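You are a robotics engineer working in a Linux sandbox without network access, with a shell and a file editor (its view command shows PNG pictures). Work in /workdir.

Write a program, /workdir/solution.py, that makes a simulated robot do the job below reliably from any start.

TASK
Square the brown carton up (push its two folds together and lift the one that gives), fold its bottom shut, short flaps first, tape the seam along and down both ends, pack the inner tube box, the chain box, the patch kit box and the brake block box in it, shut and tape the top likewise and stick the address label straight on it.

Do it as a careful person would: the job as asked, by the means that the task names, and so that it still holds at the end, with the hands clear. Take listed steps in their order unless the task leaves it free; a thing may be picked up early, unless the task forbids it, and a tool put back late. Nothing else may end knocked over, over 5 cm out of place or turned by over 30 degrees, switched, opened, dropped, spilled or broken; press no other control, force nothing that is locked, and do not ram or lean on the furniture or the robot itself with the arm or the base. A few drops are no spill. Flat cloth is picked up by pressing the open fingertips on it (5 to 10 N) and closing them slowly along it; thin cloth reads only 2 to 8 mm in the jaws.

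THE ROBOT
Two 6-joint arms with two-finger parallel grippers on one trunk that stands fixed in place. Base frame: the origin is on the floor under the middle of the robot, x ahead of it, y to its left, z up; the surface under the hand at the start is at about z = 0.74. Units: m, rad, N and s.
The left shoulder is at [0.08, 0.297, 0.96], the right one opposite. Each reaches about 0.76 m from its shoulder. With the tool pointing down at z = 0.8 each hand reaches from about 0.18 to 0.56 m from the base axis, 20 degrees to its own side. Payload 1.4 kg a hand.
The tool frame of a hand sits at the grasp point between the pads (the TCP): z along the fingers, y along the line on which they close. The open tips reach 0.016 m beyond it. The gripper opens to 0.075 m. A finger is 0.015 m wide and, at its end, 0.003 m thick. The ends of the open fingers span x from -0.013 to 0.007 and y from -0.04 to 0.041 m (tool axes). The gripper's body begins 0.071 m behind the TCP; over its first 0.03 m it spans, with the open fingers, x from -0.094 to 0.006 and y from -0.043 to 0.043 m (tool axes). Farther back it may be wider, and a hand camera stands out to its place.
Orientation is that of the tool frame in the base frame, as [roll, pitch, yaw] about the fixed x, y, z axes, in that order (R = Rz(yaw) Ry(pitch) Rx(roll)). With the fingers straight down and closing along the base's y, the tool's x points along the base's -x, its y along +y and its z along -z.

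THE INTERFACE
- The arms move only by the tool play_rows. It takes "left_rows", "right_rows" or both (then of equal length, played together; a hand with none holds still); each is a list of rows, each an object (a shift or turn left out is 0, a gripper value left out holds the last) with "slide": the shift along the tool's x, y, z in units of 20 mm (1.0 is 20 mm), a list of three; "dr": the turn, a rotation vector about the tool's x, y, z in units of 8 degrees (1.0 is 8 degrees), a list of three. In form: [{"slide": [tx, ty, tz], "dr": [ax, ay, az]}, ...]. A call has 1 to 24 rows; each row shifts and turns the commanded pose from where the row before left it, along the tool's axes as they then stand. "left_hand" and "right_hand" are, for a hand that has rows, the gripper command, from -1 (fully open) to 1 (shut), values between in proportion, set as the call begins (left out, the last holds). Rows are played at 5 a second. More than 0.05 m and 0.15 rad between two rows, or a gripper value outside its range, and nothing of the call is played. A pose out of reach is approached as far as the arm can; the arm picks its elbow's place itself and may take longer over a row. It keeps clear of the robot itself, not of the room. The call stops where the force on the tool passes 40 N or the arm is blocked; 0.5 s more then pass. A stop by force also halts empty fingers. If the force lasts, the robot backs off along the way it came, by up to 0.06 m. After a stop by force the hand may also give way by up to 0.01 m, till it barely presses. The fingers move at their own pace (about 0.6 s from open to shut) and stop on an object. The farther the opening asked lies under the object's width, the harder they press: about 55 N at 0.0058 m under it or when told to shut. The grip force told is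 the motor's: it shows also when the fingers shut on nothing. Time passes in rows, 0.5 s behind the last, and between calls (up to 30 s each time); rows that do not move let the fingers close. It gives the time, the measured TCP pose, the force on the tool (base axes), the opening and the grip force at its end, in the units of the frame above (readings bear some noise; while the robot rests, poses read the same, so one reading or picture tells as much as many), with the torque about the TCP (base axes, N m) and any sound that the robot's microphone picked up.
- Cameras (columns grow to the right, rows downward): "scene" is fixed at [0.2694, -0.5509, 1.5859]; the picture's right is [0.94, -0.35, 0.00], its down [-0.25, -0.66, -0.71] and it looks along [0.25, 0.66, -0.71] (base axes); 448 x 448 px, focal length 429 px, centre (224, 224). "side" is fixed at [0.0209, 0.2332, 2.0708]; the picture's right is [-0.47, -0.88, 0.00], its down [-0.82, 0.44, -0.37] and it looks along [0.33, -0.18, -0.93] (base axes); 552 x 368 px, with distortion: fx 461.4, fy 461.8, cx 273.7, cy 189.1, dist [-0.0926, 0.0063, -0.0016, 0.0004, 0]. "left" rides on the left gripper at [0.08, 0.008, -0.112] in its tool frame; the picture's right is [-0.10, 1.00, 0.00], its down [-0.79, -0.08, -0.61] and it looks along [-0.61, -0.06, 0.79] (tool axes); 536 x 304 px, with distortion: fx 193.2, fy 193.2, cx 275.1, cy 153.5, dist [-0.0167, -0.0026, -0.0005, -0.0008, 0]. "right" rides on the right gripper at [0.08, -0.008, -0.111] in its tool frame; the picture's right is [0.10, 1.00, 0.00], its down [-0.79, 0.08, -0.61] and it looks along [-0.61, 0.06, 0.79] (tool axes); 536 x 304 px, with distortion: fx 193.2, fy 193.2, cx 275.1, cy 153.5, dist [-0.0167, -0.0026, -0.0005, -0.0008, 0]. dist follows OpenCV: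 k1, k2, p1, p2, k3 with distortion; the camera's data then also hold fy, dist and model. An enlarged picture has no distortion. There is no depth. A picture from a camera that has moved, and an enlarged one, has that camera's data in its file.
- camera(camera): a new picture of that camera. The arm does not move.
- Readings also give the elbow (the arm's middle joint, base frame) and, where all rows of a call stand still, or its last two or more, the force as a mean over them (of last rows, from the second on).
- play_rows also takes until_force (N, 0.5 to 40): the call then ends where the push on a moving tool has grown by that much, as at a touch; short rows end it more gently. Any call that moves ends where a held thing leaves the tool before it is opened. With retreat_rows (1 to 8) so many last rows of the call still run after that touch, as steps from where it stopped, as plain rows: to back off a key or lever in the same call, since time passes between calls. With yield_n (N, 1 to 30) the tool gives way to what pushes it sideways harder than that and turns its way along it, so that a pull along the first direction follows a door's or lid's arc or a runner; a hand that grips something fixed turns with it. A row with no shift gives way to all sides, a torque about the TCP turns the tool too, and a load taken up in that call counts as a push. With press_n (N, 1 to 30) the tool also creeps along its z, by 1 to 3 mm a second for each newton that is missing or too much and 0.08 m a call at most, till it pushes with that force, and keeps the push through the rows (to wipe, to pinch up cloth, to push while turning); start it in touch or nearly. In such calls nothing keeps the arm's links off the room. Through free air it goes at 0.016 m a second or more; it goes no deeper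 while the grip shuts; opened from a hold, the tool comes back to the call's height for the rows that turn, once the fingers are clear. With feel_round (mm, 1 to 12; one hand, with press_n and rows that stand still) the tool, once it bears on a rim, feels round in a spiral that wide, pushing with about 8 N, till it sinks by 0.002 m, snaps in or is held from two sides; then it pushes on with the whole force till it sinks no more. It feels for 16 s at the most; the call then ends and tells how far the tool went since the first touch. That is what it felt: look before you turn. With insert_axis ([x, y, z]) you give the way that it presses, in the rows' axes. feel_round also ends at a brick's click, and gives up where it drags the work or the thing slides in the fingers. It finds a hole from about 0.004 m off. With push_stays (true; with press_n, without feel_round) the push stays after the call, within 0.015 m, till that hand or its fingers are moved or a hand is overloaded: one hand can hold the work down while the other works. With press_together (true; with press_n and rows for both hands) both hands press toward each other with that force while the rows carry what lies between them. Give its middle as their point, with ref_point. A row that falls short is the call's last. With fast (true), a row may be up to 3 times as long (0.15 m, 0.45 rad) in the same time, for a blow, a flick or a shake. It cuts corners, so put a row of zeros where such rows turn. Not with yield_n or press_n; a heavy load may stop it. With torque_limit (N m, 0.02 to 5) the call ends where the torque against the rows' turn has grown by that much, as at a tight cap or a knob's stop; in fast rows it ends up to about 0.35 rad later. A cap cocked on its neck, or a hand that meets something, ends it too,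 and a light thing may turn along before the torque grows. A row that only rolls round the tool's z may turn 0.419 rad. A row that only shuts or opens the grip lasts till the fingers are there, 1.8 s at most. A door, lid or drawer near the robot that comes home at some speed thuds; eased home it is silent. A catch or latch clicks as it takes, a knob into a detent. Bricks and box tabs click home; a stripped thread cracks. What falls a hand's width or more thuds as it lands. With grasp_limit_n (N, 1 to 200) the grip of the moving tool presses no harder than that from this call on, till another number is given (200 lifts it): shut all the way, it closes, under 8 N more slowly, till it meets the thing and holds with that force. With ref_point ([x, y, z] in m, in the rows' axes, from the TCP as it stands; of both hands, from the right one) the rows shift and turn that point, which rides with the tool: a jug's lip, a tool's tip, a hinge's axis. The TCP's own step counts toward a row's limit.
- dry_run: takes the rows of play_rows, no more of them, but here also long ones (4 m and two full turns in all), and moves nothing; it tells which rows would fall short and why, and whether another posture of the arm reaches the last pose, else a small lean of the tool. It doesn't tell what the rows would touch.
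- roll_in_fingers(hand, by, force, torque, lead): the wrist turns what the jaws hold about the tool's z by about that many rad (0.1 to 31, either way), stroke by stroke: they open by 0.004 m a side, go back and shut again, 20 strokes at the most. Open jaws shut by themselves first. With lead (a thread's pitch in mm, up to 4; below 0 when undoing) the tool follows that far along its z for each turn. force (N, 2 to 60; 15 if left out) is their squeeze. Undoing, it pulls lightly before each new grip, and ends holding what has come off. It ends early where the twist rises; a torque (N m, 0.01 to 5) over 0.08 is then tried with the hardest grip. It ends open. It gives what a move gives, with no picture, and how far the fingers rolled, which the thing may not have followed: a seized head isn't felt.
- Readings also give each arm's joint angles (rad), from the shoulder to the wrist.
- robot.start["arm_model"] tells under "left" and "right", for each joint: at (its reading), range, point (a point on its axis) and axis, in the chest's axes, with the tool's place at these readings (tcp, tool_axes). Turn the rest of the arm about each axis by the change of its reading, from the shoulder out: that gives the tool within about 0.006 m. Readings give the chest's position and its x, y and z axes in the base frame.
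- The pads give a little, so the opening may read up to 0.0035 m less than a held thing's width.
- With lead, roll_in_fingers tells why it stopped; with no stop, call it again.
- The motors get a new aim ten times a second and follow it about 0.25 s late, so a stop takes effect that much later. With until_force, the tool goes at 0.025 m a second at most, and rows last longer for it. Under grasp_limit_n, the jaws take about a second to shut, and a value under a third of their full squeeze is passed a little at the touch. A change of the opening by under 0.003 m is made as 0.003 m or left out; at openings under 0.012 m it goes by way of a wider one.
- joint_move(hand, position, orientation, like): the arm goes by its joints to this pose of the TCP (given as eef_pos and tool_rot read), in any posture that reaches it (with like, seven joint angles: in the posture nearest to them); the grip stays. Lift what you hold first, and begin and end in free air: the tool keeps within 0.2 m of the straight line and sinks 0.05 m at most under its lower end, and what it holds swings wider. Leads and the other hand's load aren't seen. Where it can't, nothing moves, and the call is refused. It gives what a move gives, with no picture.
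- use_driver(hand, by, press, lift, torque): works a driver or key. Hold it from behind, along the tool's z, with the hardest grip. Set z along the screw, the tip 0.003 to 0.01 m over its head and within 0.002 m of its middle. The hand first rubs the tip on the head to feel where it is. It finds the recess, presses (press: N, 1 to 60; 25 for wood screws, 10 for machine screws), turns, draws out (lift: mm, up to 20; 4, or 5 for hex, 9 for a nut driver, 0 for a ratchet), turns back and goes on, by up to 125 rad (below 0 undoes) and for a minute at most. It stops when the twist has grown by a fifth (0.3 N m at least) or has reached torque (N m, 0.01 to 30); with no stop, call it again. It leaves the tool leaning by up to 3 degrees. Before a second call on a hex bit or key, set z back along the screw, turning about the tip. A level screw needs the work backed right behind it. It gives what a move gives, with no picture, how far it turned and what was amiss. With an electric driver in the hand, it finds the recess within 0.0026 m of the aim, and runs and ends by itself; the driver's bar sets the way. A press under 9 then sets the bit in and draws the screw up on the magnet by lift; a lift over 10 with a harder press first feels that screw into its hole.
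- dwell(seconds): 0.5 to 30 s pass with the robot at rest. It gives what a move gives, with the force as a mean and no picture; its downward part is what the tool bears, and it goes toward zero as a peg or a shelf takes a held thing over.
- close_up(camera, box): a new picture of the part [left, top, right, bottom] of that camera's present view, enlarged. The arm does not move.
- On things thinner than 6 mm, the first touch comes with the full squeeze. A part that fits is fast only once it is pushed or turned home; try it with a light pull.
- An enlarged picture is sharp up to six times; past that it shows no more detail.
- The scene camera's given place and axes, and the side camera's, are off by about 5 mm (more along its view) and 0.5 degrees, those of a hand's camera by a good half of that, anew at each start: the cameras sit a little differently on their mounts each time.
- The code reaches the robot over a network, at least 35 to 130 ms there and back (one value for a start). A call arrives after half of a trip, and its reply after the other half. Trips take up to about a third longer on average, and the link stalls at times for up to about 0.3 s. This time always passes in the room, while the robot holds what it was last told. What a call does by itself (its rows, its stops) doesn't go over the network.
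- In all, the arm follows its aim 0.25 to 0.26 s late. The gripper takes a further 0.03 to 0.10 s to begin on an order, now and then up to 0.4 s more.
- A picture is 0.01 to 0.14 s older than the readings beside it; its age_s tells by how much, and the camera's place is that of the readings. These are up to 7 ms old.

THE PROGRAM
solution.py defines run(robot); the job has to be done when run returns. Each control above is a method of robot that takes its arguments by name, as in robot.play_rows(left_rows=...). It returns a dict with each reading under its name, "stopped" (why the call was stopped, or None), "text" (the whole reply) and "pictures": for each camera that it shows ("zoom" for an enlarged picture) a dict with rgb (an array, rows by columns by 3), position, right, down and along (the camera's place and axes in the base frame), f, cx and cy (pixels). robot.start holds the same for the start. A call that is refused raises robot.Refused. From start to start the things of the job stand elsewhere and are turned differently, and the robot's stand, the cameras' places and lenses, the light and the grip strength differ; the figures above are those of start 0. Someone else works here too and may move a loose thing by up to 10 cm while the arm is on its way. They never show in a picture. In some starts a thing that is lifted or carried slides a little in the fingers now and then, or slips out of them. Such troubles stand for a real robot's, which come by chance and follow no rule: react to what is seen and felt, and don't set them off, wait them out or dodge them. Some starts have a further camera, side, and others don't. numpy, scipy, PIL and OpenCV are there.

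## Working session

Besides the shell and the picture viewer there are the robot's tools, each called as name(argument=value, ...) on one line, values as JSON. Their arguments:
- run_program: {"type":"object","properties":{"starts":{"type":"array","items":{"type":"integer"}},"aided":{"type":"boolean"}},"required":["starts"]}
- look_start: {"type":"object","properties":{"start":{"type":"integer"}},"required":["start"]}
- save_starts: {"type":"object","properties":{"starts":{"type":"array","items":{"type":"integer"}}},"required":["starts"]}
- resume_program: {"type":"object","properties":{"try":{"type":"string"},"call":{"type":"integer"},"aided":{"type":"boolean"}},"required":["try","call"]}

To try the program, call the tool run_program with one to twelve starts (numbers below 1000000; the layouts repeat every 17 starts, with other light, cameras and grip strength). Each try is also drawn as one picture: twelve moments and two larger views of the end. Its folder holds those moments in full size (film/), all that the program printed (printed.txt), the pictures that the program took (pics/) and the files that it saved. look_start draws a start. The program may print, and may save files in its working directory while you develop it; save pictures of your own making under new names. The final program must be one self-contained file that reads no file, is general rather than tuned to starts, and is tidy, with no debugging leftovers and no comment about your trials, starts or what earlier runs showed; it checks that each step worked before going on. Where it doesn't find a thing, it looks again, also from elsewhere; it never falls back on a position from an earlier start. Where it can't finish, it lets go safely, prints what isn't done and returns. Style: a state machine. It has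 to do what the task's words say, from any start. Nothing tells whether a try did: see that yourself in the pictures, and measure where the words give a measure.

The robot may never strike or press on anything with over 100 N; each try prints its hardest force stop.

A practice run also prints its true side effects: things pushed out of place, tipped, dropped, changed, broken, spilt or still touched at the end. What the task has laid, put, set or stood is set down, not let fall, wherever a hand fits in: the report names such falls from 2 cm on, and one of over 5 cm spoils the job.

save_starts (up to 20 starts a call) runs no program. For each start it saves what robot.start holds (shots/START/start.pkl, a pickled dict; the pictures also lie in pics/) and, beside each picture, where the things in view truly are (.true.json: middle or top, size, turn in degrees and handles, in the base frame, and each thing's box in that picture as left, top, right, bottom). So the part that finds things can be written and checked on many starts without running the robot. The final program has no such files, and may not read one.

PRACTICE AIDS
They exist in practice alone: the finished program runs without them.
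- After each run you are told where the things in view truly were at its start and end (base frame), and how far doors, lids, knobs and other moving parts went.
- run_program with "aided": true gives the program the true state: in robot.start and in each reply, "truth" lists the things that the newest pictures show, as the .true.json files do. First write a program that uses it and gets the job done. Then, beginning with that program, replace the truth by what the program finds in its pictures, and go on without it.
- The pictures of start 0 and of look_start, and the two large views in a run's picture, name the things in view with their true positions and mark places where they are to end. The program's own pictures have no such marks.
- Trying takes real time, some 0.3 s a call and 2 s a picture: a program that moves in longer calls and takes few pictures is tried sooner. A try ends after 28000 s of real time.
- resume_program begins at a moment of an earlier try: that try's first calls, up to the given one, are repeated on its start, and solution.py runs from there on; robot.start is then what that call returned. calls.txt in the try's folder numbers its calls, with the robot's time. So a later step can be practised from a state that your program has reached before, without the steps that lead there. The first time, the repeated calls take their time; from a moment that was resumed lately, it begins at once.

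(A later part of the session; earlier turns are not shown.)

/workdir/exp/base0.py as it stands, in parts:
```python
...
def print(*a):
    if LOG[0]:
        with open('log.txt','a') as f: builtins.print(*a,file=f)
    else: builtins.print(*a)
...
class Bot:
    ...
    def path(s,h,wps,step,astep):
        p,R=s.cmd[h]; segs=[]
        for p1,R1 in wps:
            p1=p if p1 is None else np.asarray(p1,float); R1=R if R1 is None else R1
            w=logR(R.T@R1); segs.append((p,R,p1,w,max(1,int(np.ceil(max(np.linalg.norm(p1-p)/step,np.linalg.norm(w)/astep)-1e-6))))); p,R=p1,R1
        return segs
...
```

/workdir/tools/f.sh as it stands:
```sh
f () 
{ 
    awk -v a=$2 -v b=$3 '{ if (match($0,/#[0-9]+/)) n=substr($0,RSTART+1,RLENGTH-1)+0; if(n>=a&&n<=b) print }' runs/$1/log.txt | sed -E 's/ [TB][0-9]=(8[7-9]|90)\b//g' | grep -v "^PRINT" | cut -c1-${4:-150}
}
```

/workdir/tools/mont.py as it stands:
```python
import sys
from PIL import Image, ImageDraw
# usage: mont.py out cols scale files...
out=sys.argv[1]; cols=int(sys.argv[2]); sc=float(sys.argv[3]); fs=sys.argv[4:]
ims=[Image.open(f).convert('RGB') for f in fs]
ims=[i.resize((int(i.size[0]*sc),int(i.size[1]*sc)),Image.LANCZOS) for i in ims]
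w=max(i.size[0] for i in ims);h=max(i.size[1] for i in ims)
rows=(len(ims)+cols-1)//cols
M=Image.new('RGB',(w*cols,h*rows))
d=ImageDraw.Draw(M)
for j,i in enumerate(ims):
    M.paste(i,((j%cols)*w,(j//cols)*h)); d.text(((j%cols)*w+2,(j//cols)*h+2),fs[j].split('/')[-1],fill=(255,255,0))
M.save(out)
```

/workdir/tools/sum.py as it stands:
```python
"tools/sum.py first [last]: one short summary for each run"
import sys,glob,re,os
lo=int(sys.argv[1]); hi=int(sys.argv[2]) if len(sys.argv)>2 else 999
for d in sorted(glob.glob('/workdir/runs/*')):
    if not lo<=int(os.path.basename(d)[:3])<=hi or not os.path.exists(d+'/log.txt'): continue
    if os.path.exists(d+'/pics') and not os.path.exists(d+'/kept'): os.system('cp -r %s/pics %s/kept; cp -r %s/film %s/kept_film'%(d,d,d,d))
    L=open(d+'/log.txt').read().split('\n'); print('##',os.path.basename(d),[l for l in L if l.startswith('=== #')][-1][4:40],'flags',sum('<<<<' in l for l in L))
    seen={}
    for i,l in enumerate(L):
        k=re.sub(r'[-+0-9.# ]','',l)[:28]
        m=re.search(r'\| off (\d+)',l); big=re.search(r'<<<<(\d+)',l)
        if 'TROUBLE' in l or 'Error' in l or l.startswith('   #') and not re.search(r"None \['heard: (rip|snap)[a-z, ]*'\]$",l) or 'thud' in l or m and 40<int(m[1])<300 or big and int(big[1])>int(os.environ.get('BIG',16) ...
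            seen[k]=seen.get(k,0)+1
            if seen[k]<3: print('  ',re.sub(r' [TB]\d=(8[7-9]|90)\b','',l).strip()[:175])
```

```bash
cd /workdir; python3 tools/sum.py 141 > /tmp/sum141.txt 2>&1; source tools/f.sh; grep -n "TROUBLE" runs/141_start192/log.txt runs/141_start199/log.txt | sed 's/.*TROUBLE//' | rev | cut -c1-110 | rev | head -16; N=$(grep -m1 -o "left the tool.* #[0-9]*" runs/141_start192/log.txt | grep -o "[0-9]*$"); f 141_start192 $((N-12)) $((N+200)) 190 | grep -v "^[lr] \[" | head -50
```

```text
#289 take_gun gun [ 0.39  -0.556  0.769] 20 | off 2 slr 1.64/0.01 0s -0 -2 +0 yaw+1.1 
   #297 stopped in row 18 (right hand): the held thing left the tool; the commanded pose is now the measured one ['heard: thud']
TROUBLE a move was cut short: stopped in row 18 (right hand): the held thing left the tool; the commanded pose is now the measured one #299 ['tape:2789', 'approach:2306', 'travel:1521', 'fol
=== #299 retrieve_gun t=489 cpu=78 
#316 retrieve_gun gun [ 0.3   -0.504  0.769] 151 | off 375 rsrs 0.00/0.00 0s  
#328 retrieve_gun gun [ 0.213 -0.528  0.769] 170 | off 415 rsrs 0.00/0.00 0s  
#332 retrieve_gun gun [0.418 0.196 0.769] -175 | off 141 rsrs 0.00/1.03 0s  
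#344 retrieve_gun gun [ 0.254 -0.506  0.769] -29 | off 396 rsrs 1.29/0.24 0s  
=== #344 lay_gun_ready t=569 cpu=84 
#352 take_gun gun [ 0.3   -0.536  0.769] 54 | off 198 slr 0.12/0.17 0s +16 +25 +2 yaw-73.4 <<<<140
TROUBLE the gun is not to be seen #352 ['lay_gun_ready:2425', 'move_gun:2417', 'take_gun:2407', 'approach:2308', 'find:2105']
=== #352 take_stock t=578 cpu=86 
#383 take_stock carton 0.392 -0.091 0.871 u87 z-1.00 th88 T0=-7 B1=53 B3=53 | off 21 lslr 16.53/0.23 1s -3 +0 -1 yaw+0.3 th-1 T0+5 
#383 take_stock carton 0.392 -0.091 0.871 u87 z-1.00 th88 B1=53 B3=53 | off 0 lslr 16.45/0.25 0s -3 +0 -1 yaw+0.3 th-1 T0+3 
#383 take_stock gun [ 0.252 -0.515  0.769] -33 | off 17 lslr 0.34/0.33 1s  
#396 take_stock gun [ 0.256 -0.513  0.769] -33 | off 15 rsrs 0.45/1.76 0s  
#422 take_stock gun [0.581 0.255 0.769] 17 | off 241 lslr 0.00/2.02 1s  
#447 take_stock gun [ 0.295 -0.563  0.769] 109 | off 487 lslr 0.94/0.27 1s  
#447 take_stock inner tube box [0.327 0.159 0.761] -46 | off 2 lslr 3.91/0.02 0s -4 +3 +0 yaw+0.3 
#447 take_stock chain box [0.315 0.291 0.755] 26 | off 2 lslr 2.55/0.30 0s -9 +9 +0 yaw+1.4 <<<<15
#447 take_stock patch kit box [0.44  0.124 0.752] -42 | off 1 lslr 1.22/0.19 0s -6 +2 +0 yaw-0.4 
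#447 take_stock brake block box [0.464 0.217 0.755] -113 | off 2 lslr 4.33/0.43 0s -5 +4 +0 yaw+1.4 <<<<8
=== #447 lay_gun_ready t=807 cpu=98 
#454 take_gun gun [ 0.255 -0.573  0.769] 126 | off 70 sr 0.22/0.13 0s -29 -12 +2 yaw-1.0 <<<<33
TROUBLE the gun is not to be seen #454 ['lay_gun_ready:2425', 'move_gun:2417', 'take_gun:2407', 'approach:2308', 'find:2105']
=== #454 take_stock t=819 cpu=100 
#480 take_stock carton 0.392 -0.091 0.871 u87 z-1.00 th88 B1=53 B3=53 | off 0 lslr 16.10/0.33 7s -3 +0 -1 yaw+0.4 th-0 T0-3 
#480 take_stock carton 0.392 -0.091 0.871 u87 z-1.00 th88 B1=53 B3=53 | off 0 lslr 16.10/0.32 2s -3 +0 -1 yaw+0.4 th-0  
#480 take_stock gun [ 0.258 -0.633  0.769] 10 | off 253 lslr 0.00/0.00 0s  
#494 take_stock gun [ 0.296 -0.563  0.769] 110 | off 2 rsrs 1.19/1.03 1s  bash: rev: command not found
bash: rev: command not found
```

```bash
cd /workdir; cat tools/pics.py | head -20; ls runs/141_start192/kept | grep png | awk -F_ '$1>=299 && $1<=356' | sort -n | tr '\n' ' '; python3 tools/pics.py 141_start192 4 0.8 $(seq 305 353)
```

```text
"tools/pics.py RUN cols scale n n n: the pictures of these calls"
import sys,glob,os
run=glob.glob('/workdir/runs/%s*'%sys.argv[1])[0]; d='/kept/' if os.path.exists(run+'/kept') else '/pics/'
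F=sorted((f for f in glob.glob(run+d+'*.png') if '/000_' not in f),key=lambda f:int(os.path.basename(f).split('_')[0])); N=[int(l.split()[0]) for l in open(run+'/calls.txt') if 'camera' in l or 'close_up' in l]
D=dict(zip(N[::-1],F[::-1])); os.system('python3 /workdir/tools/mont.py /workdir/view/a.png %s %s '%tuple(sys.argv[2:4])+' '.join(D[int(n)] for n in sys.argv[4:] if int(n) in D))
299_left.png 300_right.png 314_zoom.png 315_left.png 316_right.png 325_zoom.png 326_left.png 327_right.png 347_right.png 348_zoom.png 351_right.png 356_scene.png 
```

View /workdir/view/a.png

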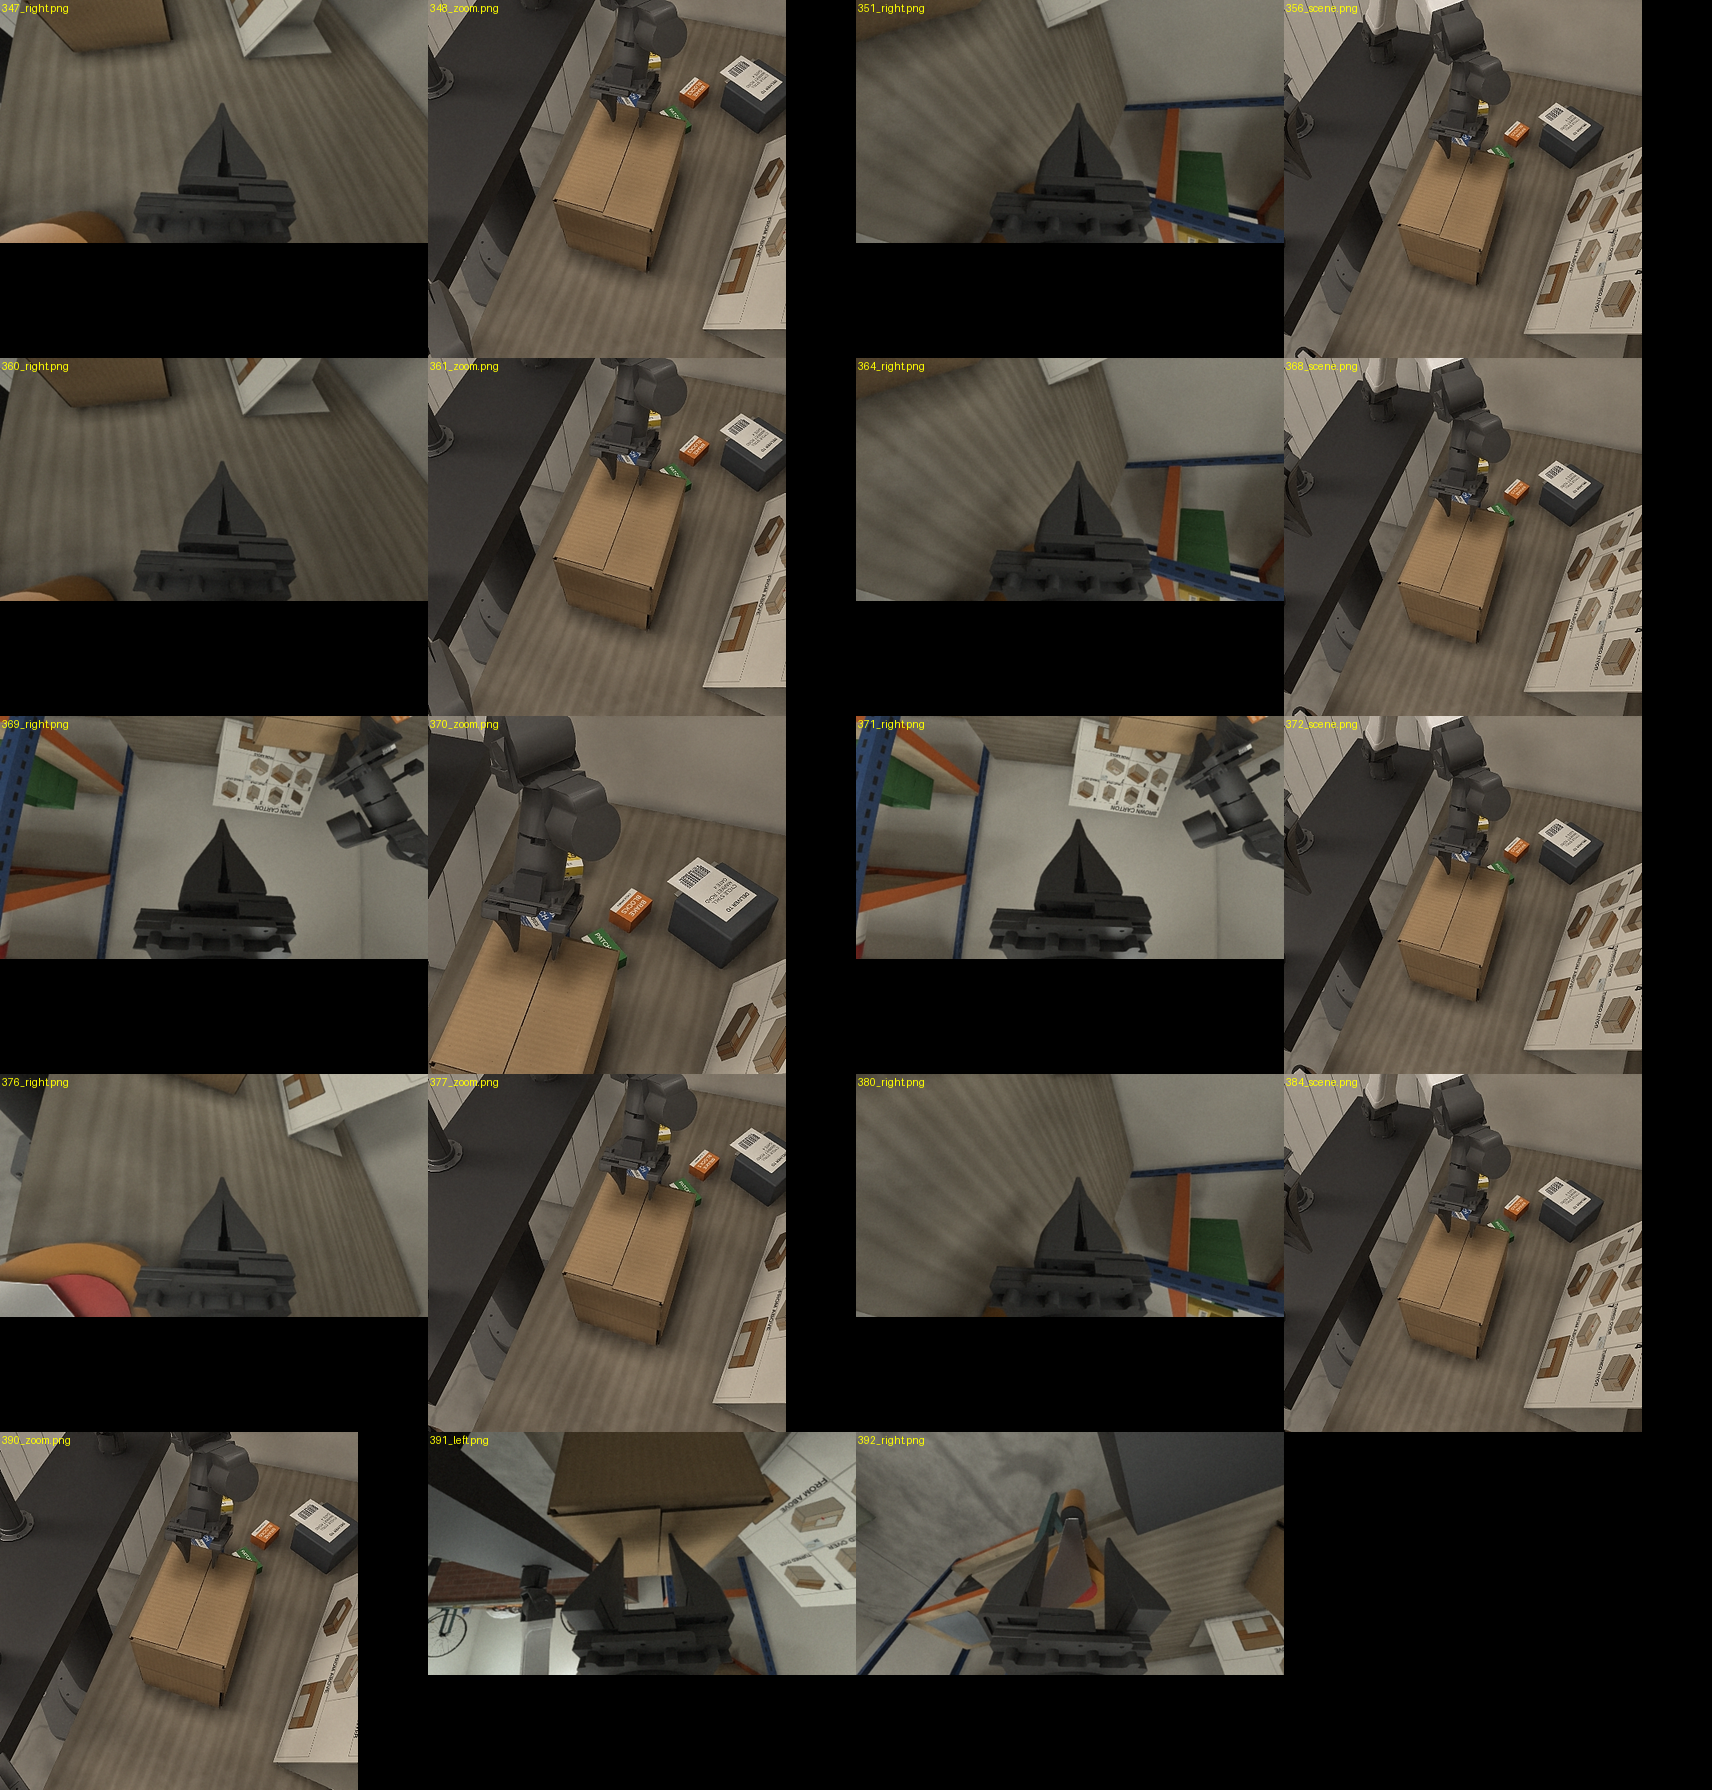

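```bash
cd /workdir; cat src/50_vision.py
```

```text
# ---------------------------------------------------------------- pictures

# Colours as (warmth, greenness, lightness); the first two count from the card's, the last from the table's.
PALETTE = {'card': (0, 0, 0.1), 'wood': (-0.23, -0.02, 0), 'plaster': (-0.35, -0.04, 0.25),
           'white': (-0.42, -0.05, 0.7), 'dark': (-0.42, -0.05, -0.6), 'blue': (-1.05, -0.09, -0.1),
           'green': (-0.45, 0.33, 0), 'yellow': (0.5, 0.32, 0), 'red': (0.4, -0.37, 0),
           'tape': (0.42, 0.06, 0), 'orange': (0.72, -0.03, 0.1)}

Look = namedtuple('Look', 'parts evidence creased printed', defaults=(False, False))
Look.__doc__ = "How a thing shows: its blocks at a pose, and how much each colour speaks for it."
Edges = namedtuple('Edges', 'index pixels across share')
Edges.__doc__ = 'Which edge points of a model were found, where, and what share of its outline they make up.'


def evidence(**weights):
    return vec(*[weights.get(name, -1) for name in PALETTE])


def colours_of(rgb):
    red, green, blue = np.moveaxis(np.log(cv2.GaussianBlur(np.float32(rgb), (0, 0), 0.7) + 8), -1, 0)
    return np.stack([red - blue, green - (red + blue) / 2, (red + green + blue) / 3], -1)


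def tint_of(colours):
    """The colour of card to a camera, from where the peaks of card, wood and grey things lie."""
    warmth = max(np.arange(0.3, 0.68, 0.01), key=lambda card: sum(
        np.sum(np.abs(colours[:, 0] - card - PALETTE[name][0]) < 0.03) ** 0.5 for name in ('card', 'wood', 'dark')))
    return np.median(colours[np.abs(colours[:, 0] - warmth) < 0.05], 0) * vec(1, 1, 0)


def depths(origins, rays, blocks):
    """How far along each ray the first of the blocks lies."""
    shape, nearest = rays.shape[:-1], np.full(rays.size // 3, np.inf)
    origins, rays = (np.float32(part).reshape(-1, 3).T for part in (origins, rays))
    for block in blocks:
        centre, axes, half = map(np.float32, (block.centre[:, None], block.axes.T, block.half[:, None]))
        slope = 1 / (axes @ rays + 1e-12)
        middle, spread = axes @ (centre - origins) * slope, half * np.abs(slope)
        enter, leave = (middle - spread).max(0), (middle + spread).min(0)
        nearest = np.where((enter > 0) & (enter < leave), np.minimum(enter, nearest), nearest)
    return nearest.reshape(shape)


@lru_cache(maxsize=None)
def edge_pattern(half):
    """Points on the longer edges of a block, each followed by the direction of its edge."""
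    rows, spacing = [], np.clip(max(half) / 8, 0.006, 0.03)
    for axis in np.flatnonzero(np.array(half) > 0.004):
        count = int(np.ceil(2 * half[axis] / spacing))
        points = np.stack(grid((2 * np.arange(count) + 1) / count - 1, (-1, 1), (-1, 1)), -1)
        rows += [[*point, *LEVEL[axis]] for point in np.roll(points, axis, 1) * half]
    return np.array(rows)


def edges_of(blocks):
    patterns = [(block, edge_pattern(tuple(block.half))) for block in blocks]
    return (np.vstack([block.centre + pattern[:, :3] @ block.axes.T for block, pattern in patterns]),
            np.vstack([pattern[:, 3:] @ block.axes.T for block, pattern in patterns]))


def pose_in(data):
    return Block(vec(*data['position']), axes_from(vec(*data['along']), vec(*data['right'])), ZERO)


class Camera:
    """The scene camera, or the one on an arm's hand."""

    def __init__(self, name, data, arm=None):
        self.name, self.arm = name, arm
        self.mount = arm and moved(pose_in(data), Block(*arm.chain(arm.read)[:2], ZERO), ORIGIN)
        self.error = np.zeros(6)    # shift and turn on its mount
        self.tint = None


class Picture:
    """A picture, where it was taken from, and what of it the arms hide."""

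    STRIDE = 4

    def __init__(self, camera, data, hands):
        self.camera, arm = camera, camera.arm
        self.focal, self.middle = vec(data['f'], data.get('fy', data['f'])), vec(data['cx'], data['cy']) - 0.5
        lens = np.r_[np.c_[np.diag(self.focal), self.middle], [UP]]
        self.colours = colours_of(cv2.undistort(data['rgb'], lens, np.array(data.get('dist', np.zeros(5)))))
        self.size = vec(*self.colours.shape[1::-1])
        self.given = pose_in(data)
        self.reading = arm and arm.joints(*moved(ORIGIN, camera.mount, self.given)[:2])
        self.place()
        self.lattice = np.stack(grid(*(np.arange(0, size, self.STRIDE) for size in self.size)), -1)
        self.arms = self.arm_depths(hands)
        self.shares = self.image = self.outline = self.cover = None

    def place(self):
        """Work out the camera's true pose from the present calibration."""
        camera, pose = self.camera, self.given
        if camera.arm:
            pose = moved(camera.mount, ORIGIN, Block(*camera.arm.aim_of(camera.arm.true_joints(self.reading))[:3]))
        self.pose = moved(Block(camera.error[:3], rotation(camera.error[3:]), ZERO), ORIGIN, pose)

    def project(self, points):
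        local = (points - self.pose.centre) @ self.pose.axes
        return self.middle + self.focal * local[..., :2] / np.maximum(local[..., 2:], 1e-3), local[..., 2]

    def rays(self, pixels):
        return ((pixels - self.middle) / self.focal) @ self.pose.axes[:, :2].T + self.pose.axes[:, 2]

    def depths(self, pixels, blocks):
        return depths(self.pose.centre, self.rays(pixels), blocks)

    def arm_depths(self, hands):
        rays, nearest = self.rays(self.lattice), np.full(len(self.lattice), 9.0)
        length = norm(rays)
        for arm in hands.arms:
            centres, radii = arm.spheres(arm.true_joints(arm.read), hands.width(arm))
            for centre, radius in zip(centres - self.pose.centre, radii + 0.005):
                along = rays @ centre / length
                inside = radius ** 2 - centre @ centre + along ** 2
                enter = (along - np.sqrt(np.abs(inside))) / length
                nearest = np.where((inside > 0) & (enter > 0.02), np.minimum(enter, nearest), nearest)
        return nearest

    def attend(self, look, others):
        """Get ready to look for a thing that these other blocks may hide."""
        if self.shares is None:
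            colours = self.colours - np.float32(self.camera.tint)
            colours[..., 2] -= np.median(np.r_[colours[np.abs(colours[..., 0] + 0.17) < 0.13][::7, 2], 4.6])
            colours = np.moveaxis(colours, -1, 0)
            gaps = np.stack([sum((weight * (part - value)) ** 2
                                 for part, value, weight in zip(colours, colour, (1, 1.5, 0.2)))
                             for colour in PALETTE.values()])
            likeness = (gaps + 1e-4) ** -2
            self.shares = np.uint8(likeness * (255 / likeness.sum(0)) + 0.5)
        self.image = self.outline = np.tensordot(np.float32(look.evidence / 255), self.shares, 1)
        if look.printed:
            self.outline = self.image + np.float32(0.6 / 255) * self.shares[list(PALETTE).index('white')]
        self.cover = np.minimum(self.arms, self.depths(self.lattice, others))

    def shows(self, pixels, depth):
        cell = np.clip(np.rint(pixels / self.STRIDE), 0, (self.size - 1) // self.STRIDE).astype(int)
        cover = self.cover.reshape(int(np.ceil(self.size[0] / self.STRIDE)), -1)[cell[..., 0], cell[..., 1]]
        return (depth > 0.02) & (depth < cover) & np.all((pixels > 1) & (pixels < self.size - 2), -1)

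    @staticmethod
    def sample(image, pixels):
        return cv2.remap(image, np.float32(pixels), None, cv2.INTER_LINEAR, borderMode=cv2.BORDER_REPLICATE)

    def evidence_at(self, points):
        pixels, depth = self.project(points)
        return self.sample(self.image, pixels) * self.shows(pixels, depth)

    def votes(self):
        return self.image[::self.STRIDE, ::self.STRIDE].T.ravel()

    def explained(self, blocks, centre, moves, count=60):
        """For each shift and turn of the blocks, the share of the pixels of their colour that they cover."""
        pixels = self.lattice[(self.votes() > 0.6) & (self.cover > self.project(centre)[1])]
        if len(pixels) < count:
            return 0
        back = turn(UP, moves[:, 2])
        rays = self.rays(np.random.default_rng(0).choice(pixels, count)) @ back
        origins = centre + (self.pose.centre - centre - moves[:, None] * vec(1, 1, 0)) @ back
        return np.isfinite(depths(origins + 0 * rays, rays, blocks)).mean(1)

    def agreement(self, blocks, point):
        """The areas within the blocks' outline that speak for and against them, as if they lay at this point."""
        votes = self.votes()[self.depths(self.lattice, blocks) < self.cover]
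        depth = max(self.project(point)[1], 0.6 * norm(point - self.pose.centre))
        return vec(votes[votes > 0].sum(), -votes[votes < 0].sum()) * (self.STRIDE * depth / self.focal[0]) ** 2

    def edges_in_view(self, points, ways, blocks):
        """Which of the blocks' edge points show, their pixels and depths, and the directions along and across them."""
        pixels, depth = self.project(points)
        index = np.flatnonzero(self.shows(pixels, depth) & (depth < self.depths(pixels, blocks) + 0.002))
        along = unit(self.project(points[index] + 1e-3 * ways[index])[0] - pixels[index] + 1e-9)
        return index, pixels[index], depth[index], along, along[:, ::-1] * vec(1, -1)

    def sharpness(self, flap, blocks):
        """By how much the lightness steps more at the free edges of a flap than it would by chance."""
        points, ways = edges_of([flap])
        free = (points - flap.centre) @ flap.axes[:, 2] > -FLAP / 4
        index, pixels, depth, along, across = self.edges_in_view(points[free], ways[free], blocks)
        if not len(index):
            return 0
        places = np.outer(np.maximum(0.005 * self.focal[0] / depth, 3.5), np.linspace(-1, 1, 7))
        lines = pixels[:, None] + places[..., None] * across[:, None]
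        light = np.mean([self.sample(self.colours[..., 2], lines + side * along[:, None])
                         for side in np.linspace(-3, 3, 5)], 0)
        return np.sum(np.tanh(np.abs(light[:, 2:] - light[:, :-2]).max(1) / 0.25) - 0.45)

    def match(self, blocks, reach, creased):
        """Find the blocks' edges in the picture, within a reach (in metres) of where they should be."""
        index, pixels, depth, along, across = self.edges_in_view(*edges_of(blocks), blocks)
        if not len(index):
            return Edges(index, pixels, across, 0)
        before, behind = (np.isfinite(self.depths(pixels + side * across, blocks)) for side in (-1, 1))
        outward, radius = before * 1.0 - behind, np.maximum(reach * self.focal[0] / depth, 3.5)
        places = np.linspace(-1.4, 1.4, 43)
        lines = pixels[:, None] + (radius[:, None] * places)[..., None] * across[:, None]
        offsets = places[:, None] - places[6:-6]
        kernel = -offsets * np.exp(-(offsets / 0.22) ** 2)
        kernel /= np.abs(kernel).sum(0) / 2

        def steps(image):
            return np.mean([self.sample(image, lines + side * along[:, None]) for side in (-1.5, 0, 1.5)], 0) @ kernel

        light = np.tanh(np.abs(steps(self.colours[..., 2])) / 0.25)
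        strength = np.maximum(outward[:, None] * steps(self.outline), 0) * (0.6 + light)
        strength += light * (outward == 0)[:, None] * (creased and reach < 0.013)
        best = np.argmax(strength * (1 - 0.4 * places[6:-6] ** 2), 1)
        near = strength ** 4 * (np.abs(np.arange(31) - best[:, None]) <= 2) + 1e-12
        found = (strength[np.arange(len(best)), best] > 0.3) & (best > 0) & (best < 30)
        pixels = pixels + (radius * (near @ places[6:-6]) / near.sum(1))[:, None] * across
        return Edges(index[found], pixels[found], (across * depth[:, None] / self.focal[0])[found],
                     np.count_nonzero(outward[found]) / (np.count_nonzero(outward) + 5))


def fit(model, spread, pictures, reaches, creased):
    """The parameters at which the edges of a model's blocks lie on those in the pictures.

    The spread tells how far each parameter is likely to be from zero.
    """
    x, moves = np.zeros(np.count_nonzero(spread)), np.diag(spread)[spread > 0]

    def misses(x):
        points = edges_of(model(x @ moves))[0]
        return np.concatenate([dot(picture.project(points[edges.index])[0] - edges.pixels, edges.across)
                               for picture, edges in zip(pictures, found)])

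    for reach in reaches:
        blocks = model(x @ moves)
        found = [picture.match(blocks, reach, creased) for picture in pictures]
        miss, step = misses(x), 0 * x
        slopes = np.array([(misses(x + 0.01 * way) - miss) / 0.01 for way in np.eye(len(x))])
        for scale in reach * vec(1, 0.5, 0.25, 0.25, 0.25):
            weight = 0.25 / (scale ** 2 + (miss + step @ slopes) ** 2)
            step = np.linalg.solve(slopes * weight @ slopes.T + np.eye(len(x)), -slopes * weight @ miss - x)
        x = x + step
    return x @ moves
```

```bash
cd /workdir; sed -n 1,112p src/55_eyes.py; sed -n '/^class Eyes/,/def survey/p' src/55_eyes.py | head -120
```

```text
# ---------------------------------------------------------------- finding things

def alone(block):
    return [block]


def gun_reds(gun):
    """The gun's handle, and its hub as a twelve-sided disc."""
    hub = [Block(ROLL + 0.025 * UP, turn(UP, angle), vec(0.0345, 0.0092, 0.0002)) for angle in range(0, 180, 30)]
    return [moved(part, ORIGIN, gun) for part in hub + [Block(HANDLE, LEVEL, HANDLE_HALF - vec(0.002, 0.0005, 0.001))]]


def box_look(**colours):
    return Look(alone, evidence(white=0, plaster=0, dark=0, **colours), printed=True)


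LOOKS = {'carton': Look(Carton.blocks,
                        evidence(card=1, tape=1, dark=0, white=0, red=0, orange=0, yellow=0, green=0, blue=0), True),
         'gun': Look(gun_reds, evidence(red=1, dark=0, white=0, tape=0, orange=0)),
         'sign': Look(alone, evidence(white=1, dark=0, plaster=0, card=0, tape=0)),
         'feeder': Look(alone, evidence(dark=1, white=0)),
         'label': Look(alone, evidence(white=1, plaster=0, dark=-0.5)),
         'table': Look(alone, evidence(**{**dict.fromkeys(PALETTE, 0), 'wood': 1, 'plaster': -1, 'white': -1})),
         'inner tube box': box_look(blue=1),
         'chain box': box_look(yellow=1, tape=0, card=-0.3),
         'patch kit box': box_look(green=1),
         'brake block box': box_look(orange=1, tape=0.8, red=0, card=0)}

# How freely a thing shifts (m) and turns (degrees) in a fit, and how far it is sought.
ON_TABLE = vec(0.02, 0.02, 0, 0, 0, 8)
GUN_IN_HAND, BOX_IN_HAND = vec(0.005, 0.002, 0.005, 1, 5, 2), vec(0.004, 0.002, 0.004, 0.5, 1, 0.5)
NEARBY, TUMBLED, ANYWHERE = vec(0.13, 0.13, 50), vec(0.13, 0.13, 180), vec(0.3, 0.58, 180)
WORKSPACE = vec(0.42, -0.05, TABLE)
SLIP = 0.014        # by how much a hold may seem to change although nothing has slid
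TAPE_GAIN = 0.12    # how much warmer in colour tape is than card, at least
# The spots on the end walls and the seam where tape is looked for, in the lid's frame, and which way each faces.
TAPE_SPOTS = np.array([(along, 0, 0.002) for along in np.linspace(-0.103, 0.103, 21)]
                      + [(side * 0.115, 0, -depth) for side in (-1, 1) for depth in (0.01, 0.02, 0.03, 0.04)])
TAPE_FACES = np.array([UP if z > 0 else np.sign(x) * AHEAD for x, _, z in TAPE_SPOTS])
HALVES = {'feeder': FEEDER_HALF, 'gun': GUN_HALF, **{name: slot.half for name, slot in SLOTS.items()}}


class Sighting(namedtuple('Sighting', 'thing support doubt')):
    """A pose of a thing, and how much of the pictures speaks for it and against it, in whole views of it."""

    def worth(self):
        return self.support - 2 * self.doubt

    def trusted(self, least=0.25, share=0.6):
        return self.support > least and self.doubt < share * self.support


def nudged(thing, x):
    """A thing shifted and turned by six numbers; for the carton, nine more bend its corner and its flaps."""
    centre, axes = thing.centre + x[:3], rotation(x[3:6] * DEG) @ thing.axes
    if isinstance(thing, Block):
        return thing._replace(centre=centre, axes=axes)
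    corner, *bends = np.r_[x[6:], np.zeros(9)]
    carton = thing.changed(centre, axes, thing.corner + corner)
    return (carton if carton.upper_end() else carton.resting()).changed(
        flaps={key: min(angle + bend, 90 if key[0] in LONG_SIDES else 130)
               for (key, angle), bend in zip(thing.flaps.items(), bends)})


def scan(look, guess, pictures, reach):
    """The pose, within a reach of the guess, at which a thing and the pixels of its colour overlap best."""
    def rate(moves):
        places = guess.centre + moves[:, None] * vec(1, 1, 0) + points @ turn(UP, -moves[:, 2])
        seen = (picture.evidence_at(places) for picture in pictures)
        votes = sum(np.where(part > 0, part, strictness * part).mean(1) for part in seen)
        if look.printed:    # other things share the colours of the boxes
            return votes
        return votes + sum(2 * picture.explained(blocks, guess.centre, moves) for picture in pictures)

    random = np.random.default_rng(0)
    blocks = look.parts(guess)
    areas = vec(*map(face_area, blocks))
    points = np.array([blocks[i].centre - guess.centre
                       + blocks[i].axes @ (blocks[i].half * np.sin(random.uniform(-1.3, 1.3, 3)))
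                       for i in random.choice(len(blocks), 90, p=areas / areas.sum())])
    moves = random.uniform(-1, 1, (6000, 3)) * reach
    for strictness, step in ((0, 1), (0.5, 0.6), (1, 0.3), (2, 0.15), (2, 0)):
        votes = np.concatenate([rate(batch) for batch in moves.reshape(-1, 400, 3)])
        moves = np.repeat(moves[np.argsort(-votes)[:30]], 40, 0)
        moves += random.normal(0, step, moves.shape) * np.minimum(reach, (0.012, 0.012, 15))
    return nudged(guess, vec(*moves[0, :2], 0, 0, 0, moves[0, 2]))


def appraise(look, thing, pictures, point):
    """Weigh a pose by the colours within it; since glare washes these out, a clear outline counts as one more view."""
    parts = look.parts(thing)
    support, doubt = sum(picture.agreement(parts, point) for picture in pictures) / max(map(face_area, parts))
    outlined = not look.creased and any(picture.match(parts, 0.003, False).share > 0.75 for picture in pictures)
    return Sighting(thing, support + outlined, doubt)


def locate(look, guesses, pictures, others, spread, reach):
    """The best sighting of a thing in some pictures: near one of the guesses, or else within reach of them."""
    def refined(guess):
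        reaches = (0.022, 0.012, 0.007, 0.004) if look.creased else (0.012, 0.008, 0.005, 0.003)
        x = fit(lambda x: look.parts(nudged(guess, x)), spread, pictures, reaches, look.creased)
        return appraise(look, nudged(guess, x), pictures, guesses[0].centre)

    for picture in pictures:
        picture.attend(look, others)
    near = max(map(refined, guesses), key=Sighting.worth)
    if near.support > 0.5 and near.doubt < 0.02 * near.support:
        return near
    far = max((refined(scan(look, guess, pictures, reach)) for guess in guesses), key=Sighting.worth)
    return far if far.worth() > near.worth() + 2 * far.doubt * near.trusted() else near


class Eyes:
    """Takes the pictures, and keeps the world up to date with them."""

    def __init__(self, hands, world):
        self.hands, self.world = hands, world
        data = hands.robot.start['pictures']
        self.cameras = {None: Camera('scene', data['scene']),
                        **{arm: Camera(arm.name, data[arm.name], arm) for arm in hands.arms}}
        self.first = {arm: Picture(camera, data[camera.name], hands) for arm, camera in self.cameras.items()}
        self.learn_tints(self.first.values())
        self.surveyed = False

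    def learn_tints(self, pictures):
        for camera in self.cameras.values():
            camera.tint = tint_of(np.vstack([picture.colours[::4, ::4].reshape(-1, 3)
                                             for picture in pictures if picture.camera is camera]))
        for picture in pictures:
            picture.shares = None

    def shoot(self, arm=None):
        camera = self.cameras[arm]
        return Picture(camera, self.hands.robot.camera(camera=camera.name)['pictures'][camera.name], self.hands)

    def close_up(self, point, radius):
        """An enlarged picture by the scene camera of what lies round a point."""
        whole = self.first[None]
        pixel, depth = whole.project(point)
        half = min(radius * whole.focal[0] / depth, whole.size.min() / 2)
        pixel = np.clip(pixel, half, whole.size - half)
        reply = self.hands.robot.close_up(camera='scene', box=np.r_[pixel - half, pixel + half].astype(int).tolist())
        return Picture(self.cameras[None], reply['pictures']['zoom'], self.hands)

    def viewpoints(self, arm, point, blocks, count, direction=-UP):
        """Aims from which a hand's camera looks at a point, as unlike each other as can be."""
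        lens = self.cameras[arm].mount
        index, across, distance = grid(np.arange(len(ATTITUDES)), (-0.45, 0, 0.45), (0.25, 0.33))
        sight = unit(np.outer(across, AHEAD) + vec(0, -0.3, 1)) @ lens.axes.T
        aims = Aim(point, ATTITUDES[index], lens.centre + distance[:, None] * sight)
        aims = pick(aims, dot(aims.axes, sight[:, None]) @ unit(direction) > 0.72)
        blocks = [block._replace(margin=block.margin + 0.01) for block in blocks]
        q, cost = posture_costs(arm, Stage(aims, blocks, 0, self.hands.spheres_of_other(arm)))
        cost += np.maximum(0.27 - arm.chain(q).position[:, 0], 0) * 50
        q, chosen = q[cost < min(cost.min() + 0.5, TIGHT)], [arm.solve(arm.aim)]
        for _ in range(min(count, len(q))):
            chosen.append(q[np.argmax(np.min([norm((q - other) * LEVERS) for other in chosen], 0))])
        for i in range(1, len(chosen)):
            chosen[i:] = sorted(chosen[i:], key=lambda other: np.abs(other - chosen[i - 1]).max())
        return [arm.aim_of(q) for q in chosen[1:]]

    def shoot_from(self, arm, aim, blocks):
        """A picture by a hand's camera from an aim, or from as near to it as the arm gets."""
        with suppress(Trouble):
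            self.hands.travel(arm, aim, blocks)
        return self.shoot(arm)

    def calibrate(self, carton, pictures):
        """Find how the arms and cameras are off, from pictures of a carton that lay still; give its pose."""
        def model(x):
            for arm, part in zip(self.hands.arms, x[6:24].reshape(2, 9)):
                taught = arm.joints(vec(0.35, 0.2 * arm.side, 0.85), DOWN)
                arm.offset = part[:6]
                arm.shift = part[6:] + arm.chain(taught).position - arm.chain(taught + arm.offset).position
            for camera, part in zip(self.cameras.values(), x[24:].reshape(3, 6)):
                camera.error = part
            for picture in pictures:
                picture.place()
            return nudged(carton, x[:6]).blocks()

        arm_spread = np.r_[vec(0.8, 0.6, 0.7, 3, 2, 3) * DEG, 0.004, 0.004, 0.004]
        scene_spread = np.r_[0.006, 0.006, 0.01, [0.5 * DEG] * 3]
        hand_spread = np.r_[0.003, 0.003, 0.006, [0.3 * DEG] * 3]
        spread = np.r_[ON_TABLE, arm_spread, arm_spread, scene_spread, hand_spread, hand_spread]
        x = fit(model, spread, pictures, (0.06, 0.045, 0.03, 0.02, 0.012, 0.007, 0.004, 0.003), False)
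        model(x)
        for arm in self.hands.arms:
            arm.aim = arm.aim_of(arm.true_joints(arm.wanted - arm.trim))
        return nudged(carton, x[:6])

    def survey(self):
```

```bash
cd /workdir; sed -n '/    def sight/,/def tape_gains/p' src/55_eyes.py; grep -n "GUN_HALF\s*=\|HANDLE.*= \|^ROLL\|GUN_SPHERES =" -A2 src/20_things.py | head -30; source tools/f.sh; N=$(grep -m1 -o "left the tool.* #[0-9]*" runs/141_start199/log.txt | grep -o "[0-9]*$"); f 141_start199 $((N-12)) $((N+130)) 150 | grep -v "^[lr] \[" | grep -v carton | head -16; ls runs/141_start192/kept | grep -c true
```

```text
    def sight(self, name, guesses, pictures, reach=NEARBY):
        others = self.world.screens(name, *['carton'] * (name == 'label'))
        if name == 'carton':
            return locate_carton(guesses, pictures, others, reach)
        return locate(LOOKS[name], guesses, pictures, others, ON_TABLE, reach)

    def find(self, name, *expected):
        """Find a thing near where it is expected or was last seen, without moving; a surprise takes more proof."""
        guesses = expected or [self.world.things[name]]
        sighting = self.sight(name, guesses,
                              self.glance(guesses[0].centre, 0.28 if name in ('carton', 'gun') else 0.17))
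        surprise = min(apart(guess, sighting.thing) for guess in guesses)
        if not sighting.trusted(0.25 if surprise > 0.008 else 0.08,
                                0.15 if surprise > 0.03 and name == 'carton' else 0.6):
            raise Trouble(f'the {name} is not to be seen')
        self.world.things[name] = sighting.thing
        return sighting.thing

    def confirm(self, expected, within=0.025):
        """Find the carton after work that should have left it in its place."""
        carton = self.find('carton', expected)
        if apart(carton, expected) > within:
            raise Trouble('the carton did not stay in its place')
        return carton

    def find_held(self, arm, name, hold, thing):
        """A hold as the pictures show it; of the gun, the hand's own camera tells best, unless it has slipped far."""
        holds, others = [hold], self.world.screens()
        if name == 'gun':
            holds = [slid(hold, vec(0, 0, 0, 0, angle, 0)) for angle in (0, -26, -13, 13, 26)]
            found = locate_held(arm, name, holds, thing, [self.shoot(arm)], others)
            if slip_between(hold, found) < SLIP:
                return found
            holds = [shifted(hold, along * AHEAD) for along in (0, 0.02, -0.02, -0.04, -0.06) for hold in holds]
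        return locate_held(arm, name, holds, thing,
                           self.glance(pose_held(arm, hold, thing).centre, 2 * thing.half[0]), others)

    def tape_gains(self, picture):
155:GUN_HALF = vec(0.1535, 0.0625, 0.029)
156-GUN_WEIGHT = 2.2
157:ROLL = vec(0.037, 0.01, 0)
158:ROLLER, ROLLER_RADIUS = vec(0.1415, -0.0495, 0), 0.012
159:HANDLE, HANDLE_HALF = vec(-0.088, -0.017, 0), vec(0.064, 0.011, 0.014)
160:GUN_SPHERES = np.array([[*(ROLL + 0.028 * heading(angle)), 0.027] for angle in range(0, 360, 60)]
161-                       + [[-0.135, -0.017, 0, 0.02], [-0.1, -0.017, 0, 0.02], [0.11, -0.03, 0, 0.024]]
162-                       + [[*(ROLLER + side * UP), ROLLER_RADIUS] for side in (-0.02, 0.02)])
#833 take_gun gun [ 0.368 -0.487  0.769] 27 | off 2 slr 1.71/0.62 0s +2 -3 +0 yaw+0.6 
   #839 stopped in row 14 (right hand): the held thing left the tool; the commanded pose is now the measured one []
TROUBLE a move was cut short: stopped in row 14 (right hand): the held thing left the tool; the commanded pose is now the measured one #841 ['tape:278
=== #841 retrieve_gun t=1294 cpu=176 
#860 retrieve_gun gun [ 0.505 -0.373  0.769] 136 | off 83 rsrs 1.01/0.98 0s  
#874 retrieve_gun gun [ 0.508 -0.375  0.769] 136 | off 86 rsrs 1.05/0.90 0s  
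#878 retrieve_gun gun [0.274 0.268 0.769] 128 | off 179 rsrs 0.00/0.00 0s  
#892 retrieve_gun gun [ 0.521 -0.377  0.769] 131 | off 142 rsrs 0.28/0.67 0s  
TROUBLE the gun is nowhere to be found #892 ['retrieve_gun:2435', 'seek:2164']
=== #892 take_stock t=1407 cpu=182 
#918 take_stock gun [ 0.472 -0.375  0.769] 101 | off 23 lslr 0.00/2.01 1s  
#945 take_stock gun [ 0.51  -0.372  0.769] 134 | off 85 lslr 1.63/1.87 1s  
#971 take_stock gun [0.51  0.265 0.769] 154 | off 168 lslr 0.00/2.28 1s  
0
```

```bash
cd /workdir; sed -n '/    def glance/,/    def sight/p' src/55_eyes.py; cat > /tmp/pp.py <<'EOF'
import sys,glob,os
out=[]
for spec in sys.argv[4:]:
    r,ns=spec.split(':'); run=glob.glob('/workdir/runs/%s*'%r)[0]; d='/kept/' if os.path.exists(run+'/kept') else '/pics/'
    F=sorted((f for f in glob.glob(run+d+'*.png') if '/000_' not in f),key=lambda f:int(os.path.basename(f).split('_')[0])); N=[int(l.split()[0]) for l in open(run+'/calls.txt') if 'camera' in l or 'close_up' in l]
    D=dict(zip(N[::-1],F[::-1]))
    for part in ns.split(','):
        a,_,b=part.partition('-'); out+=[D[n] for n in range(int(a),int(b or a)+1) if n in D and any(k in D[n].split('_')[-1] for k in sys.argv[3].split(','))]
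os.system('python3 /workdir/tools/mont.py /workdir/view/a.png %s %s '%tuple(sys.argv[1:3])+' '.join(out)); print(len(out))
EOF
cp /tmp/pp.py tools/pp.py; python3 tools/pp.py 4 0.85 right 141_start192:440-454,481-494 141_start199:842-874,930-945
```

```text
    def glance(self, point, radius):
        """Pictures of what lies round a point, by the cameras that have it in view from where they are."""
        pictures = [self.close_up(point, radius)]
        for arm in self.hands.arms:
            lens = moved(self.cameras[arm].mount, ORIGIN, Block(*arm.measured()[:3]))
            x, y, z = (point - lens.centre) @ lens.axes
            if max(abs(x) - 1.4 * z, abs(y) - 0.8 * z) < radius / 3:
                pictures.append(self.shoot(arm))
        return pictures

    def sight(self, name, guesses, pictures, reach=NEARBY):
10
```

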